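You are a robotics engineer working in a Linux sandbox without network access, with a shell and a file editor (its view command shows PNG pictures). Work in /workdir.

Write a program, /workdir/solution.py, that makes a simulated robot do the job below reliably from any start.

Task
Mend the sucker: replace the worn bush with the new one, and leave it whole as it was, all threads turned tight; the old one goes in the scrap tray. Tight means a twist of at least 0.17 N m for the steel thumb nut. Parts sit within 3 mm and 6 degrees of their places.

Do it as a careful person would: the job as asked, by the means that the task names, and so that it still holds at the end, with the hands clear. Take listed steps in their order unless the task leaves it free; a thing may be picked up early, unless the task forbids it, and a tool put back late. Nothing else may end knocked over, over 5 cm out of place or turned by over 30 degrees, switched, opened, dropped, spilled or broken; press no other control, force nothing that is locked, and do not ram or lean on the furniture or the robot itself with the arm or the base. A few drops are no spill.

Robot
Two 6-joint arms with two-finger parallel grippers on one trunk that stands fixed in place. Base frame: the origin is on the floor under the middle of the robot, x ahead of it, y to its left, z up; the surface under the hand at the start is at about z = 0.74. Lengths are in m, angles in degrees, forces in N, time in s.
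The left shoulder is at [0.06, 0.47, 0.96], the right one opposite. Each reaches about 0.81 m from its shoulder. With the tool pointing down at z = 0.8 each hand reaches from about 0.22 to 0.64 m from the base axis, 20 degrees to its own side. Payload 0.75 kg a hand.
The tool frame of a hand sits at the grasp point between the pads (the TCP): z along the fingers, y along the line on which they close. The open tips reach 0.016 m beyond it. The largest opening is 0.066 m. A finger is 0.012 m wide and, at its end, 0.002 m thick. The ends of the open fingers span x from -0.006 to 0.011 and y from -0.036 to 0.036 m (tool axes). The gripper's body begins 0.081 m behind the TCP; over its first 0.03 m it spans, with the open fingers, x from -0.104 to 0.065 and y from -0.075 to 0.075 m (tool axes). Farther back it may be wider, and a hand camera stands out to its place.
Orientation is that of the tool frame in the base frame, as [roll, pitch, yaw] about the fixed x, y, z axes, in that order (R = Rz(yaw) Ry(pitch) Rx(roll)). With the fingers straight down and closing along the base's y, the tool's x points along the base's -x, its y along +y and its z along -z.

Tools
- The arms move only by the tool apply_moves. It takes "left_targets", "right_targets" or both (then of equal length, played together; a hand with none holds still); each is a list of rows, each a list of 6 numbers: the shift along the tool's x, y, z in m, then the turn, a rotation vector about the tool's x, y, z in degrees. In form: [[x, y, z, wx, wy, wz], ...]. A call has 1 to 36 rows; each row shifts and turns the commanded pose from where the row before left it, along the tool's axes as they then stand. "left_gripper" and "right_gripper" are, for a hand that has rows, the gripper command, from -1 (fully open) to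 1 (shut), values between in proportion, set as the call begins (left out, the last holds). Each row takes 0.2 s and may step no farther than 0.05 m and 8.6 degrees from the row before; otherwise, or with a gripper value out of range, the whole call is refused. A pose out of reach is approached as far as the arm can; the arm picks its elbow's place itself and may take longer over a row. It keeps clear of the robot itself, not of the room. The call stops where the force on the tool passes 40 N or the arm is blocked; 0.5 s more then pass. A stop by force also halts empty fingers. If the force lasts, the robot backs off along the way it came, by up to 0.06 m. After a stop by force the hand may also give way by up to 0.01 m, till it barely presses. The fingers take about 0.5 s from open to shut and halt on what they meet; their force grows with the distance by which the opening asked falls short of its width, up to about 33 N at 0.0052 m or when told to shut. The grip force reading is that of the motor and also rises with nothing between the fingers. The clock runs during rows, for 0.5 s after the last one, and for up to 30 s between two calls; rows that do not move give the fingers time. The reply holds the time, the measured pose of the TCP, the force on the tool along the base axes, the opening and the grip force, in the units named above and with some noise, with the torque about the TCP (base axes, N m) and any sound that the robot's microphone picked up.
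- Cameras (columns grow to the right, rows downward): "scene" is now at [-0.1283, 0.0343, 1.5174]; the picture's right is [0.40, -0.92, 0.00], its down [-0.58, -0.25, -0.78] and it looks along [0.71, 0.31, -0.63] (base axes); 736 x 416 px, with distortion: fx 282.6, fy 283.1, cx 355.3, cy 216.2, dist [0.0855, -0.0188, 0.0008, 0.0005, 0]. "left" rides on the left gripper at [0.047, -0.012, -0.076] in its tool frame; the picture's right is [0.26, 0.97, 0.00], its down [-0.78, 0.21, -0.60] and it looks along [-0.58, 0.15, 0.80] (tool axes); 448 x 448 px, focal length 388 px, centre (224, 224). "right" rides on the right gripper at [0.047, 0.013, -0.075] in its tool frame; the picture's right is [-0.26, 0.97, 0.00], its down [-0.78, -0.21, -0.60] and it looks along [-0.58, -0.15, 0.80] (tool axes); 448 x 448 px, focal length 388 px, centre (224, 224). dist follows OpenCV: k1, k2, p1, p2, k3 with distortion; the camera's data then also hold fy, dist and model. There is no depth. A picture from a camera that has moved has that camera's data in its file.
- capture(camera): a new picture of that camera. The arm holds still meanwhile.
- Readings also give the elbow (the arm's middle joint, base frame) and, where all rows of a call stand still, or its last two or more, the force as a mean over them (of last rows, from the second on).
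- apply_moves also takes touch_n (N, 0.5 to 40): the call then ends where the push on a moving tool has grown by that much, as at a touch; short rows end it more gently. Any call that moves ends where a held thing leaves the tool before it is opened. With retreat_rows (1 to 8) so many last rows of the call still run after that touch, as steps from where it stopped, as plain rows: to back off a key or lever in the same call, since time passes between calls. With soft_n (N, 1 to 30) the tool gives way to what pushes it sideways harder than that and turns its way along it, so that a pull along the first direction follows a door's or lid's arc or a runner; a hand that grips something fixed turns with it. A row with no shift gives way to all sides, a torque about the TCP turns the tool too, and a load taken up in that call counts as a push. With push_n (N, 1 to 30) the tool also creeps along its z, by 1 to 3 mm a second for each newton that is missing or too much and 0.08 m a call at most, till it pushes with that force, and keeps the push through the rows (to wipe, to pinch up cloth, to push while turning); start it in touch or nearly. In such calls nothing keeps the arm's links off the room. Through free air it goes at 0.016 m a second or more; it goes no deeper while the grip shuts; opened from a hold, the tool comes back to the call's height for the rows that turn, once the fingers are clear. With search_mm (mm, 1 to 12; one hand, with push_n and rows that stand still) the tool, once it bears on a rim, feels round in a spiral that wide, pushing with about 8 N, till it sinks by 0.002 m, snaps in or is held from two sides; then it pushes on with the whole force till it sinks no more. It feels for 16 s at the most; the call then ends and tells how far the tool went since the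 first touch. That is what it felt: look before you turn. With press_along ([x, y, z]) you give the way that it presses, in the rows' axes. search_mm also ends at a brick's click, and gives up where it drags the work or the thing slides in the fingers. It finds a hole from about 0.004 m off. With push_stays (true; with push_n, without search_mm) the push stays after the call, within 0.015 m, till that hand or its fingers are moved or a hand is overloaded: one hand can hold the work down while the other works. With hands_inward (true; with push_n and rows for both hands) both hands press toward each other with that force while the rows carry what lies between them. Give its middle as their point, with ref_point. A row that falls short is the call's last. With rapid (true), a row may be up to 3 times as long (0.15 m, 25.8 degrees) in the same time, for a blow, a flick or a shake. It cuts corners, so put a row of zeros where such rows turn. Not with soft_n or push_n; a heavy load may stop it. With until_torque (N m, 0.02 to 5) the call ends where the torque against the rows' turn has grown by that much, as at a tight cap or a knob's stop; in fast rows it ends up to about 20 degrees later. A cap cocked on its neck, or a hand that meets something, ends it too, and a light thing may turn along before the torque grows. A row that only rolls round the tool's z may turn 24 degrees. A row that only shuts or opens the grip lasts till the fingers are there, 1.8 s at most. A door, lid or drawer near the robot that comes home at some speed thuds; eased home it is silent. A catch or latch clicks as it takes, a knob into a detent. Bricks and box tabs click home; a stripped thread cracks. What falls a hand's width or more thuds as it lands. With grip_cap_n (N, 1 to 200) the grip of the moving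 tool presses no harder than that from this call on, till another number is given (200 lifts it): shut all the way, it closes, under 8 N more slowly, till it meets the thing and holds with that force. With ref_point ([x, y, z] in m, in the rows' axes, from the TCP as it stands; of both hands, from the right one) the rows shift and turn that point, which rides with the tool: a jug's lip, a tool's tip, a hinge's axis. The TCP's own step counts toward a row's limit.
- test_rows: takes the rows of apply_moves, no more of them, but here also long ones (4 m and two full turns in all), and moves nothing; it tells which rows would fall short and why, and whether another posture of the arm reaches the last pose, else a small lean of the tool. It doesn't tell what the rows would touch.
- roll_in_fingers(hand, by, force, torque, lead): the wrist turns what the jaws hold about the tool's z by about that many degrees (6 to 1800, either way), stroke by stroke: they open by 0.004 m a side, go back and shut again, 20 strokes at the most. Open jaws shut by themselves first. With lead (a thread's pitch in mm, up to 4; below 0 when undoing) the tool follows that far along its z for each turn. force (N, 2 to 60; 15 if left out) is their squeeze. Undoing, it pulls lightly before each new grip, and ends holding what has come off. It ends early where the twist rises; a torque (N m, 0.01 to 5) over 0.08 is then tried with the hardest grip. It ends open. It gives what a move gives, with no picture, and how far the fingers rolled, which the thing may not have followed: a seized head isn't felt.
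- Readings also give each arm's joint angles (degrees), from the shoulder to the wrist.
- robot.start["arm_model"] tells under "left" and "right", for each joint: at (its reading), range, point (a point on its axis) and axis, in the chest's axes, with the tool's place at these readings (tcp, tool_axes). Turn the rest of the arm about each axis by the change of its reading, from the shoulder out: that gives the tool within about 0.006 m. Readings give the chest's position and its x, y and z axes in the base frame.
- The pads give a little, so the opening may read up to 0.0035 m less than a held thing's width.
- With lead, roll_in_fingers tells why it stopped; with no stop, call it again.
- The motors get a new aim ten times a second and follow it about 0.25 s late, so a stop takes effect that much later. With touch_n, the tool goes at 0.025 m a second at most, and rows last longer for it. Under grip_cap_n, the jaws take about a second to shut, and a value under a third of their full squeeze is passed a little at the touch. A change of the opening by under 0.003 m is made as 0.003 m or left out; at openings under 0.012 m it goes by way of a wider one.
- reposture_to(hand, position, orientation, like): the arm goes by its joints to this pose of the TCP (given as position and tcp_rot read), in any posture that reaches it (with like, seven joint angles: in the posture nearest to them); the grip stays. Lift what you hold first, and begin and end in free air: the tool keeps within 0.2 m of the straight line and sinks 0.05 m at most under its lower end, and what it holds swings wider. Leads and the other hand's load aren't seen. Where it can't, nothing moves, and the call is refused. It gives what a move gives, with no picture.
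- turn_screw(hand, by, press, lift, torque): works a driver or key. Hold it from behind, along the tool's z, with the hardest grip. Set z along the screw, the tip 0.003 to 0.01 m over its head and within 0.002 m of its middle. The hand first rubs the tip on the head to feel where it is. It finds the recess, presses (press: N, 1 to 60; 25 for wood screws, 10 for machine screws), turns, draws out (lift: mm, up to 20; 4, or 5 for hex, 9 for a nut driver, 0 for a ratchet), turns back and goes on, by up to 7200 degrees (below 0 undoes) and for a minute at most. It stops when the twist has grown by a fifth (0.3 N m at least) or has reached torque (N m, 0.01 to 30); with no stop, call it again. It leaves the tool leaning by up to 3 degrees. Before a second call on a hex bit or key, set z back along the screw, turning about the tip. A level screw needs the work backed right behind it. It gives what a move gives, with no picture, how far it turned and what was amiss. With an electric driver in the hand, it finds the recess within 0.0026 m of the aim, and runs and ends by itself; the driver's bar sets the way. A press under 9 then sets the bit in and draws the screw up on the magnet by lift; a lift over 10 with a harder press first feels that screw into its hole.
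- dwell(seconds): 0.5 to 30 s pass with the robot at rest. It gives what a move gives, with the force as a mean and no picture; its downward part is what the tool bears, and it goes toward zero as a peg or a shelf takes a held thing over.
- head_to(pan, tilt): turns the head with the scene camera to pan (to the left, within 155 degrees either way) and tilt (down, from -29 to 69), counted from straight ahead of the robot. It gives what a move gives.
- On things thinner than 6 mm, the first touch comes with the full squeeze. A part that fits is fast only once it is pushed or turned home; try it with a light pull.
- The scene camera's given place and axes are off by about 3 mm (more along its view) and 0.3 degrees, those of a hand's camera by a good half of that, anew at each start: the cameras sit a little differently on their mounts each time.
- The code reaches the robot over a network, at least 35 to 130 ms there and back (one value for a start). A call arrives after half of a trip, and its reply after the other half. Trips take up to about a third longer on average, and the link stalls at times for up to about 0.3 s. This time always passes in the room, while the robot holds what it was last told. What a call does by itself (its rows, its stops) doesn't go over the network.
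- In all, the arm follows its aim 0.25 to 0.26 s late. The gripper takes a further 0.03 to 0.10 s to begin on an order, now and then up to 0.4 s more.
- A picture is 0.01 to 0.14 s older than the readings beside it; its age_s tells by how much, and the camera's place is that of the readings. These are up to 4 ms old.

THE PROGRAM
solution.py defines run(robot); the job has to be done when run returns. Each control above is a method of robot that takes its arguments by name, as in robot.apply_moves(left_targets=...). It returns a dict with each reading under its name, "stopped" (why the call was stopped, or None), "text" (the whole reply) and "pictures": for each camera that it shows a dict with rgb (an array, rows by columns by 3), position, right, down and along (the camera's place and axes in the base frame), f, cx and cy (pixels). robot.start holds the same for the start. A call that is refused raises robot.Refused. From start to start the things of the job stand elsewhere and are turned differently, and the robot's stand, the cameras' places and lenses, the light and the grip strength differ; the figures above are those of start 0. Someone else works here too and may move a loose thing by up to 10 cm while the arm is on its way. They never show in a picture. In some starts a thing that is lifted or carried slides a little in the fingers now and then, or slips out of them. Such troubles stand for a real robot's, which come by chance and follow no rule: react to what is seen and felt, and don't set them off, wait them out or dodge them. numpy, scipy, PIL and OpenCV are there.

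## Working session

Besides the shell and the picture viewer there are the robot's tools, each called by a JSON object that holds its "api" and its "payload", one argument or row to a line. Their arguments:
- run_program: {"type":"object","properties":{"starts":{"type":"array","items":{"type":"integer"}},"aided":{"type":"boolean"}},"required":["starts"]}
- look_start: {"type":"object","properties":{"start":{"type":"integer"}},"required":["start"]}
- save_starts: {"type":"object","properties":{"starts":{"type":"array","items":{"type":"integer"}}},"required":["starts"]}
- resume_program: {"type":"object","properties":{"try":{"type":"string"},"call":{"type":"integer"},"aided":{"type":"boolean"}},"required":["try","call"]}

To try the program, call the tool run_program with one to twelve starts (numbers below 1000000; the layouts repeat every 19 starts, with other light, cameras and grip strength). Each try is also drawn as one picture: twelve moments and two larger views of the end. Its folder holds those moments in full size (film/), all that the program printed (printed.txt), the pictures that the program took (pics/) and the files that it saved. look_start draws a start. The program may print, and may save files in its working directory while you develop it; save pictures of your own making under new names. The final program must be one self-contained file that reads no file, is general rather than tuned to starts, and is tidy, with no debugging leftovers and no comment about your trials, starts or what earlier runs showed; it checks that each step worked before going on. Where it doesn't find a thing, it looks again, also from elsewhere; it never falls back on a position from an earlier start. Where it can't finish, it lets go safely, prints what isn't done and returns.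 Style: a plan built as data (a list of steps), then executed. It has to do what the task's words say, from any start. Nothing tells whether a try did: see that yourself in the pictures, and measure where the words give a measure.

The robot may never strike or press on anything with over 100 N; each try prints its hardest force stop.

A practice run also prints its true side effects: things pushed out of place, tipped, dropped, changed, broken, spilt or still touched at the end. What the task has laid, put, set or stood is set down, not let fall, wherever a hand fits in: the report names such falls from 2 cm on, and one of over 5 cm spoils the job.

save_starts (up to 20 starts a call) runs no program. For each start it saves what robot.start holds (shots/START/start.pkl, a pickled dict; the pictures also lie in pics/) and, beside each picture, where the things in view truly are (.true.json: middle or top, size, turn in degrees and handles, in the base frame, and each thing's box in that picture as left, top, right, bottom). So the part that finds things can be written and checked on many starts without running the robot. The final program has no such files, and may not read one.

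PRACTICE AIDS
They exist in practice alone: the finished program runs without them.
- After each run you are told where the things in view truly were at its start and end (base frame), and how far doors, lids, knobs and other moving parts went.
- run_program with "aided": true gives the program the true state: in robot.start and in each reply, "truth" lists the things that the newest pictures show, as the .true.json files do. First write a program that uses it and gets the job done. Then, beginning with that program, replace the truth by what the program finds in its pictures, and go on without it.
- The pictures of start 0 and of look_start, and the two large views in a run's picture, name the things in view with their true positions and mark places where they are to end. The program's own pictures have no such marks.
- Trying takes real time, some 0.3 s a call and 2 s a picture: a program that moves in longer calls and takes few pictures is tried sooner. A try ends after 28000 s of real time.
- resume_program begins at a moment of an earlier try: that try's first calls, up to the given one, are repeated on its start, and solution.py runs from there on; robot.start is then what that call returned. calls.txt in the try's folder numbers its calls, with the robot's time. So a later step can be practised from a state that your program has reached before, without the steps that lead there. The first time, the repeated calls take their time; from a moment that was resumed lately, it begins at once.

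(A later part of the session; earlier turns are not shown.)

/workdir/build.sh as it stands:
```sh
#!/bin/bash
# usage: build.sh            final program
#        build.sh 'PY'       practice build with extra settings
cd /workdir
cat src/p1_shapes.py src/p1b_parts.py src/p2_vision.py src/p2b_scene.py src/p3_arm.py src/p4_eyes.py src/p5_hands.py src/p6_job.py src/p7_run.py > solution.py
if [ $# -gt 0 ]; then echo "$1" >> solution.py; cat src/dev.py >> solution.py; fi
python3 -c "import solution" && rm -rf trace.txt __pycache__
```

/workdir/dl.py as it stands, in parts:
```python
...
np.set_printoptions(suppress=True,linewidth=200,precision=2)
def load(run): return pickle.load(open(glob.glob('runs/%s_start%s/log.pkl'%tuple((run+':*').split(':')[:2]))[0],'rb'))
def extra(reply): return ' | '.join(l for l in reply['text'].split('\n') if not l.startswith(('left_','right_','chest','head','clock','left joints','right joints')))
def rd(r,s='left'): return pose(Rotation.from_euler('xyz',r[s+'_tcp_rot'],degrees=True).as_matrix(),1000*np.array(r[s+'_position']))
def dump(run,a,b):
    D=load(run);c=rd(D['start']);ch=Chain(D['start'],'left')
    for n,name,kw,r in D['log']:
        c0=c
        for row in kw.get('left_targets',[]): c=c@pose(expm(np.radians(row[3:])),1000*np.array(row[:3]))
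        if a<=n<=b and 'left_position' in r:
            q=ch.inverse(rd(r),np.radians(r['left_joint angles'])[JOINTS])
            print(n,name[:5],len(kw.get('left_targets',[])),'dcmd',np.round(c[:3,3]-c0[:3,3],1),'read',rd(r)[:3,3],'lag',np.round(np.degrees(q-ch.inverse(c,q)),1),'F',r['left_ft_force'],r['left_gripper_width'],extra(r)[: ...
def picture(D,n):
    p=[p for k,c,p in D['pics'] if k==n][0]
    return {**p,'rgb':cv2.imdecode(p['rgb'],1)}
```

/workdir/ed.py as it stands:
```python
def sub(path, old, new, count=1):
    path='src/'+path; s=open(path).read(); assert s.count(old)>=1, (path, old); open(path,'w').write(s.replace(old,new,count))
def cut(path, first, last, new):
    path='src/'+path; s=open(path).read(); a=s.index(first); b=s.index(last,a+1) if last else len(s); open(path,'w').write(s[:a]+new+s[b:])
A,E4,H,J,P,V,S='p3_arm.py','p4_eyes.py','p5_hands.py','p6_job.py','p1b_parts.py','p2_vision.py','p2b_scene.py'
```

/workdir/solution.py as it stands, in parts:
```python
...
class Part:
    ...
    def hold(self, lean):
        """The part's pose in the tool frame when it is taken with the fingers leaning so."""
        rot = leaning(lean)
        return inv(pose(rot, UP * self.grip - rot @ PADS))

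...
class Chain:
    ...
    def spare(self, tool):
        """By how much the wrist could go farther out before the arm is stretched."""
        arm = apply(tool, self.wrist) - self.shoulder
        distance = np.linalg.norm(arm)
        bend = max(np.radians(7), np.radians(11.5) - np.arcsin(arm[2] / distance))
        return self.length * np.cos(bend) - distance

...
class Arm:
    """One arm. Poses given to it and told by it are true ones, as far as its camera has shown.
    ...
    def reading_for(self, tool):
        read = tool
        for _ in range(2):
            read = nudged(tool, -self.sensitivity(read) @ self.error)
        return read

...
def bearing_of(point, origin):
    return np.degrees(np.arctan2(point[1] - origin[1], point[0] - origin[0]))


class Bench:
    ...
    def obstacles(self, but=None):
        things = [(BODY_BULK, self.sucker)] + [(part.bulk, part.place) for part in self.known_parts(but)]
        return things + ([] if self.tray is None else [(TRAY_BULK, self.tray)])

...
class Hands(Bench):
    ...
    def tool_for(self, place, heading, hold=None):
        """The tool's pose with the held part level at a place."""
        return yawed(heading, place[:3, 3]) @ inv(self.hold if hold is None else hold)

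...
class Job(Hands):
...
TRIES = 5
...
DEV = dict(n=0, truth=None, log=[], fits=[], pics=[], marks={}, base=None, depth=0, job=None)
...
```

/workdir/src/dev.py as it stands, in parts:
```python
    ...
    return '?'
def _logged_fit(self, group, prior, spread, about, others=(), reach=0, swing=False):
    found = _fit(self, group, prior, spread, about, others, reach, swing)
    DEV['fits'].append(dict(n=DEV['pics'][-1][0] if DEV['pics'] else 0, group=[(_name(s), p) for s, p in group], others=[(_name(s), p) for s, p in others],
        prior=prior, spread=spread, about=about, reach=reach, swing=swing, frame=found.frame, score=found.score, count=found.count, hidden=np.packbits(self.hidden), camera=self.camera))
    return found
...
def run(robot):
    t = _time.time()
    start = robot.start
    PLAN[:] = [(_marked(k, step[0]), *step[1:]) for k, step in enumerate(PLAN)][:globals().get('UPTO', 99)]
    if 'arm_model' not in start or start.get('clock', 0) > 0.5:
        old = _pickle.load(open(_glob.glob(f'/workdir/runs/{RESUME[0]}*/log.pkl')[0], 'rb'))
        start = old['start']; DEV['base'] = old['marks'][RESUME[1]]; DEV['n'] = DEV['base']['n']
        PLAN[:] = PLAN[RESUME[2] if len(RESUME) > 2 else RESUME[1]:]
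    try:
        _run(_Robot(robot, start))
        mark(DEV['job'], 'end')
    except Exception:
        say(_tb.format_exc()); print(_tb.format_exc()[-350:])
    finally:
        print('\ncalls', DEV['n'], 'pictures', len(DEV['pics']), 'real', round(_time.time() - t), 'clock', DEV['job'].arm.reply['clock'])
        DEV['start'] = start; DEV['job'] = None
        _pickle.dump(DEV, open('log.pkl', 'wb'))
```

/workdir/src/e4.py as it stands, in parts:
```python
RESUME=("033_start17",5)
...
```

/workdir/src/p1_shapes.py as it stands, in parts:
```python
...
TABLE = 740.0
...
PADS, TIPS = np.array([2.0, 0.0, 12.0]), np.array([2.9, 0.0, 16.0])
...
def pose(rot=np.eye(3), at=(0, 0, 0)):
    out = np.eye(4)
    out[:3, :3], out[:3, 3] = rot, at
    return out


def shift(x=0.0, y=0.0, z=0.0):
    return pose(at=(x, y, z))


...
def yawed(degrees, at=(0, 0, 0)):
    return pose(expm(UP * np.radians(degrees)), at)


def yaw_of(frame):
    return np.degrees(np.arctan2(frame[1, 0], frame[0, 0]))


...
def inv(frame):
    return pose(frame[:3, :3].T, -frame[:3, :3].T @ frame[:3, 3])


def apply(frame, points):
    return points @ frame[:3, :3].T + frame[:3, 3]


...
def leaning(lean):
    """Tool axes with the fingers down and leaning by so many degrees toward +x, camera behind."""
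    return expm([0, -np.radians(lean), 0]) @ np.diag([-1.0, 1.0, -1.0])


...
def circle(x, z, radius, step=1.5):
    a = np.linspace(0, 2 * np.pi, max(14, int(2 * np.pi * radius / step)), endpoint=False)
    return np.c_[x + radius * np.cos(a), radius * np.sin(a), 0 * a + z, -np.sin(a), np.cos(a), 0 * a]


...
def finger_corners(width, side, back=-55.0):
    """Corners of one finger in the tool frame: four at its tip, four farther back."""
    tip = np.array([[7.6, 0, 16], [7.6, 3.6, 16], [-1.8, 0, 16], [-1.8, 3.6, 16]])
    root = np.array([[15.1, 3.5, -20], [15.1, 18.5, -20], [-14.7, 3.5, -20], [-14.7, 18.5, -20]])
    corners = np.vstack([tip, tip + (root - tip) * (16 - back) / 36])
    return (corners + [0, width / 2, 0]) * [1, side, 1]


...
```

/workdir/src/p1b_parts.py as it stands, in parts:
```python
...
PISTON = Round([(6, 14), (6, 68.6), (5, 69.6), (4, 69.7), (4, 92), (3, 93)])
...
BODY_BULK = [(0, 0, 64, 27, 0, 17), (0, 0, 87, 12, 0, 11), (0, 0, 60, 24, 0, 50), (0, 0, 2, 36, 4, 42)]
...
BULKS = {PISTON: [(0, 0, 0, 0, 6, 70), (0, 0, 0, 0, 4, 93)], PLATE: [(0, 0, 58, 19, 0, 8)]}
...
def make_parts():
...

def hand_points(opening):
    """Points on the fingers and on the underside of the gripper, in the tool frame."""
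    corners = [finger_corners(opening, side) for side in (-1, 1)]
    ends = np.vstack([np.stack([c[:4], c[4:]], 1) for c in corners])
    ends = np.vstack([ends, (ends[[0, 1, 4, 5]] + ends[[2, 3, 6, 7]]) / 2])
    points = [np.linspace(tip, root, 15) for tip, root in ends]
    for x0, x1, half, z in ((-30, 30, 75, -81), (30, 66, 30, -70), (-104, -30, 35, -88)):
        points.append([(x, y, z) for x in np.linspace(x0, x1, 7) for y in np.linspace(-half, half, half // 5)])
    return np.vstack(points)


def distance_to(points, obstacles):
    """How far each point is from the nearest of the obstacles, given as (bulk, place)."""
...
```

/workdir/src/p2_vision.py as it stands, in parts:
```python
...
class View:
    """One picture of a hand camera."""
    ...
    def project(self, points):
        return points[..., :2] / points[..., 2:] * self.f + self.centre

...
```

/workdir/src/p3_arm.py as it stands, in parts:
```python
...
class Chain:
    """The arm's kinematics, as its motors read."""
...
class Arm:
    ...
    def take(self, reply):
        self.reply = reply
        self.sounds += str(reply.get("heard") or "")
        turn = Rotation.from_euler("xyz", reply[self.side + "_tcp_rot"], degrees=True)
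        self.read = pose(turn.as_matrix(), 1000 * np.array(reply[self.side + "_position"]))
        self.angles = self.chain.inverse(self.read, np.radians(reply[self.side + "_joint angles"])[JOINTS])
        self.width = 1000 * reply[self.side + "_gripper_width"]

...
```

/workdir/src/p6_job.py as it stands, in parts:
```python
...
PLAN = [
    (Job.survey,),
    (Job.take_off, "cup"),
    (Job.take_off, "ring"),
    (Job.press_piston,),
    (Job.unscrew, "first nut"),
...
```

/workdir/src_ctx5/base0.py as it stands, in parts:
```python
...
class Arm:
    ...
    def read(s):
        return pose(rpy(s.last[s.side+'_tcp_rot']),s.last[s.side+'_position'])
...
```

```bash
cd /workdir && python3 - <<'E'
from dl import *
D=load('033:7')
S=D['marks'][9]['job']['sucker']
print(S[:3,3],yaw_of(S))
for hd,lean in ((-31,18),):
    rot=yawed(hd)[:3,:3]@leaning(lean)
    pads=apply(S,np.array([30.5,60,30.5]))
    T=pose(rot,pads-rot@PADS)
    for name,p in (('piston top',(0,0,109)),('stud+',(45,0,78.6)),('stud-',(-45,0,78.6)),('body corner',(60,24,50)),('body edge',(30,24,50)),('body edge',(0,24,50)),('barb',(0,38,42))):
        print(name,apply(inv(T),apply(S,np.array(p,float))))
    pts=apply(T,hand_points(49))
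    d=distance_to(pts,[(BODY_BULK,S),(BULKS[PISTON],S@shift(z=16))])
    for i in np.argsort(d)[:6]: print(d[i],hand_points(49)[i],apply(inv(S),pts[i]))
    T=shift(z=-12)@T
    pts=apply(T,hand_points(49))
    d=distance_to(pts,[(BODY_BULK,S),(BULKS[PISTON],S@shift(z=16))])
    for i in np.argsort(d)[:4]: print(d[i],hand_points(49)[i],apply(inv(S),pts[i]))
E
```

```text
[540.63 162.24 740.  ] -90.67318009397349
piston top [ 41.64  -3.97 -83.42]
stud+ [ 29.43 -42.81 -47.49]
stud- [ 72.65  34.87 -61.53]
body corner [ 11.36 -43.64 -11.54]
body edge [ 25.77 -17.75 -16.23]
body edge [ 40.17   8.15 -20.91]
barb [31.15 15.22 -9.56]
0.0 [ 48.  -6. -70.] [ 0.79 -2.66 94.27]
0.31579120618391165 [ 42.  -6. -70.] [ 3.68  2.26 96.13]
1.8817464419640828 [ 12.88 -38.6   -9.36] [55.26 25.88 47.45]
1.945622887102445 [ 13.94 -40.69 -14.43] [55.77 22.6  51.95]
3.870768846334948 [ 54.  -6. -70.] [-2.09 -7.59 92.42]
5.16164273890854 [ 11.83 -36.5   -4.29] [54.74 29.16 42.95]
0.0 [ 16.05 -44.89 -24.57] [56.79 16.04 48.94]
0.0 [ 13.94 -40.69 -14.43] [55.77 22.6  39.95]
0.0 [ 15.   -42.79 -19.5 ] [56.28 19.32 44.44]
0.0 [ 48.  -6. -70.] [ 0.79 -2.66 82.27]
```

View /workdir/start0/pics/000_scene.png

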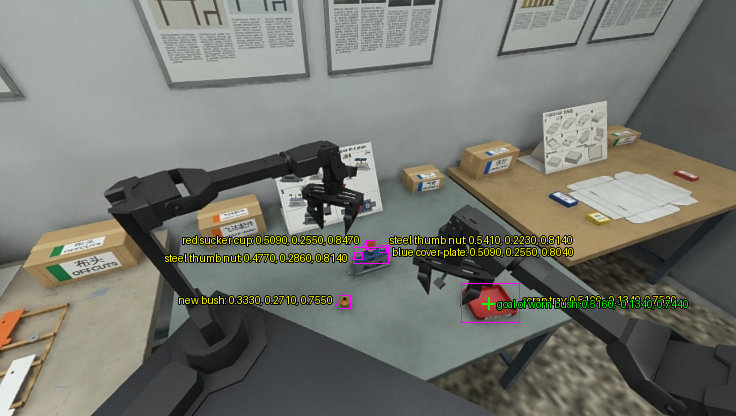

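```bash
cd /workdir && cat > t22.py <<'E'
import pickle,sys,os
os.system('./build.sh TRIES=4')
from solution import *
import solution as M
D=pickle.load(open('runs/033_start7/log.pkl','rb'))
class R:
    start=D['start']; Refused=Exception
M.DEV['base']=D['marks'][9]
M.Arm.relax=lambda s:None
job=Job(R)
p=job.parts['new bush']; p.place=job.sucker@shift(31,56,0); arm=job.arm
radial=bearing_of(p.place[:3,3],arm.chain.shoulder); print(radial)
obst=job.obstacles(p)
sample=job.tool_for(p.place,radial,p.hold(0)); error=arm.reading_for(sample)@inv(sample)
hs=np.arange(-120,121,10)
print('    ',*[f'{h:6d}' for h in hs])
for lean in range(-10,41,5):
    row=[]
    for h in hs:
        tool=job.tool_for(p.place,h,p.hold(lean))
        row.append(f"{distance_to(apply(tool,hand_points(49)),obst).min():2.0f}/{arm.chain.spare(error@shift(z=15)@tool):3.0f}")
    print(f'{lean:4d}',*row)
print(np.degrees(arm.chain.limits))
E
python3 t22.py; python3 - <<'E'
import json,glob,numpy as np
for k in range(19):
    T=[]
    for f in glob.glob(f'/workdir/shots/{k}/pics/*.true.json'):
        t=json.load(open(f)); T+= t if isinstance(t,list) else t.get('things',[])
    d={t['name']:t for t in T}
    pl=d.get('blue cover plate'); b=d.get('new bush')
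    if not b: print(k,'hidden'); continue
    key=[x for x in ('centre','middle') if x in b][0]
    a=np.radians(pl.get('yaw',pl.get('turn',0))); v=1000*(np.array(b[key])-pl[key])[:2]
    print(k,np.round([v[0]*np.cos(a)+v[1]*np.sin(a),-v[0]*np.sin(a)+v[1]*np.cos(a)]),round(np.hypot(b[key][0]*1000-60,b[key][1]*1000-470)))
E
```

```text
-32.352984188841674
       -120   -110   -100    -90    -80    -70    -60    -50    -40    -30    -20    -10      0     10     20     30     40     50     60     70     80     90    100    110    120
 -10  0/-42  0/-49  0/-55  0/-61  0/-66  0/-71  0/-74  0/-77  1/-78  7/-79 10/-78  7/-76  2/-73  3/-69  0/-64  0/-58  0/-52  0/-46  0/-39  0/-32  0/-25  0/-19  0/-14  0/ -9  0/ -5
  -5  0/-40  0/-44  0/-47  0/-51  0/-53  0/-56  0/-58  0/-59  0/-60  4/-60  3/-59  0/-58  0/-57  1/-55  0/-52  0/-49  0/-46  0/-42  0/-39  0/-35  0/-32  0/-28  0/-25  0/-23  0/-21
   0  0/-39  0/-40  0/-40  0/-40  0/-41  0/-41  0/-41  0/-41  0/-41  2/-41  1/-41  0/-41  0/-41  0/-41  0/-40  0/-40  0/-40  0/-39  0/-39  0/-39  0/-38  0/-38  0/-38  0/-37  0/-37
   5  0/-39  0/-36  0/-33  0/-30  0/-28  0/-26  0/-25  0/-23  0/-23  0/-23  2/-23  0/-24  0/-25  0/-27  0/-29  0/-32  0/-34  0/-37  0/-40  0/-43  0/-46  0/-48  0/-50  0/-52  0/-54
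  10  0/-39  0/-33  0/-27  0/-21  0/-16  0/-12  0/ -8  0/ -6  0/ -5  0/ -4  1/ -5  0/ -7  0/-10  0/-14  0/-19  0/-24  0/-30  0/-36  0/-42  0/-48  0/-54  0/-59  0/-63  0/-67  0/-71
  15  0/-39  0/-30  0/-21  0/-13  0/ -5  0/  2  0/  7  0/ 11  0/ 13  0/ 14  0/ 12  0/  9  0/  5  0/ -2  0/ -9  0/-17  0/-26  0/-35  0/-44  0/-53  0/-62  0/-70  0/-77  0/-83  0/-87
  20  0/-41  0/-29  0/-16  0/ -5  0/  6  0/ 15  0/ 22  0/ 27  0/ 30  0/ 31  0/ 29  0/ 25  0/ 18  0/ 10  0/  0  0/-11  0/-23  0/-35  0/-47  0/-59  0/-71  0/-81  0/-90  0/-98  0/-104
  25  0/-43  0/-28  0/-13  0/  2  0/ 15  0/ 27  0/ 36  0/ 43  0/ 46  0/ 47  0/ 45  0/ 39  0/ 31  0/ 21  0/  8  0/ -5  0/-20  0/-36  0/-51  0/-66  0/-80  0/-92  0/-104  0/-113  0/-120
  30  0/-46  0/-28  0/-10  0/  7  0/ 23  0/ 37  0/ 49  0/ 57  0/ 62  0/ 62  0/ 60  0/ 53  0/ 43  0/ 31  0/ 16  0/ -1  0/-19  0/-37  0/-55  0/-73  0/-89  0/-104  0/-117  0/-128  0/-137
  35  0/-50  0/-29  0/ -8  0/ 12  0/ 30  0/ 47  0/ 60  0/ 70  0/ 75  0/ 76  0/ 73  0/ 65  0/ 54  0/ 39  0/ 21  0/  2  0/-18  0/-39  0/-60  0/-80  0/-99  0/-116  0/-130  0/-143  0/-152
  40  0/-54  0/-31  0/ -8  0/ 15  0/ 36  0/ 54  0/ 69  0/ 81  0/ 87  0/ 88  0/ 84  0/ 76  0/ 62  0/ 46  0/ 26  0/  4  0/-19  0/-43  0/-66  0/-88  0/-109  0/-127  0/-144  0/-157  0/-168
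[[-175.  175.]
 [-104.   70.]
 [   2.  178.]
 [-175.  175.]
 [-105.  126.]
 [-175.  175.]]
0 [-136. -113.] 338
1 [117. -25.] 617
2 [ -95. -148.] 374
3 [-118.   34.] 564
4 [-66. 122.] 646
5 [-238.   68.] 551
6 [-91.  59.] 578
7 hidden
8 [ 20. -68.] 554
9 [-196.  -98.] 344
10 [-31. 104.] 643
11 [51. 61.] 645
12 [-132.   15.] 541
13 [ 49. -98.] 525
14 [ -88. -164.] 382
15 [64. 65.] 655
16 [-11. -83.] 522
17 [95. 81.] 686
18 [-135.   69.] 573
```

```bash
cd /workdir && ls runs/033_start7 runs/033_start7/film; python3 - <<'E'
from dl import *
D=load('033:7')
for n,name,kw,r in D['log']:
    if r.get('truth') and name=='capture' and 440<n<500:
        print(n,[(t['name'][:9],t['centre'],t['tilt']) for t in r['truth'] if 'centre' in t and ('piston' in t['name'])])
from PIL import Image
import glob
fs=sorted(glob.glob('runs/033_start7/film/*'))
print([ (f[-12:],Image.open(f).size) for f in fs])
E
```

```text
runs/033_start7:
calls.txt
film
film.png
log.pkl
pics
printed.txt
solution.py
trace.txt

runs/033_start7/film:
00_0s.png
01_65s.png
02_86s.png
03_125s.png
04_176s.png
05_222s.png
06_310s.png
07_384s.png
08_528s.png
09_726s.png
10_807s.png
11_926s.png
441 [('sucker pi', [0.54, 0.17, 0.803], 1)]
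443 [('sucker pi', [0.54, 0.17, 0.803], 1)]
445 [('sucker pi', [0.54, 0.17, 0.803], 1)]
447 [('sucker pi', [0.541, 0.17, 0.803], 1)]
458 [('sucker pi', [0.541, 0.17, 0.803], 2)]
460 [('sucker pi', [0.541, 0.17, 0.803], 2)]
470 [('sucker pi', [0.541, 0.17, 0.803], 2)]
472 [('sucker pi', [0.541, 0.17, 0.803], 2)]
480 [('sucker pi', [0.541, 0.17, 0.803], 2)]
482 [('sucker pi', [0.541, 0.17, 0.803], 2)]
492 [('sucker pi', [0.541, 0.17, 0.803], 2)]
494 [('sucker pi', [0.541, 0.17, 0.803], 2)]
[('lm/00_0s.png', (640, 400)), ('m/01_65s.png', (640, 400)), ('m/02_86s.png', (640, 400)), ('/03_125s.png', (640, 400)), ('/04_176s.png', (640, 400)), ('/05_222s.png', (640, 400)), ('/06_310s.png', (640, 400)), ('/07_384s.png', (640, 400)), ('/08_528s.png', (640, 400)), ('/09_726s.png', (640, 400)), ('/10_807s.png', (640, 400)), ('/11_926s.png', (640, 400))]
```

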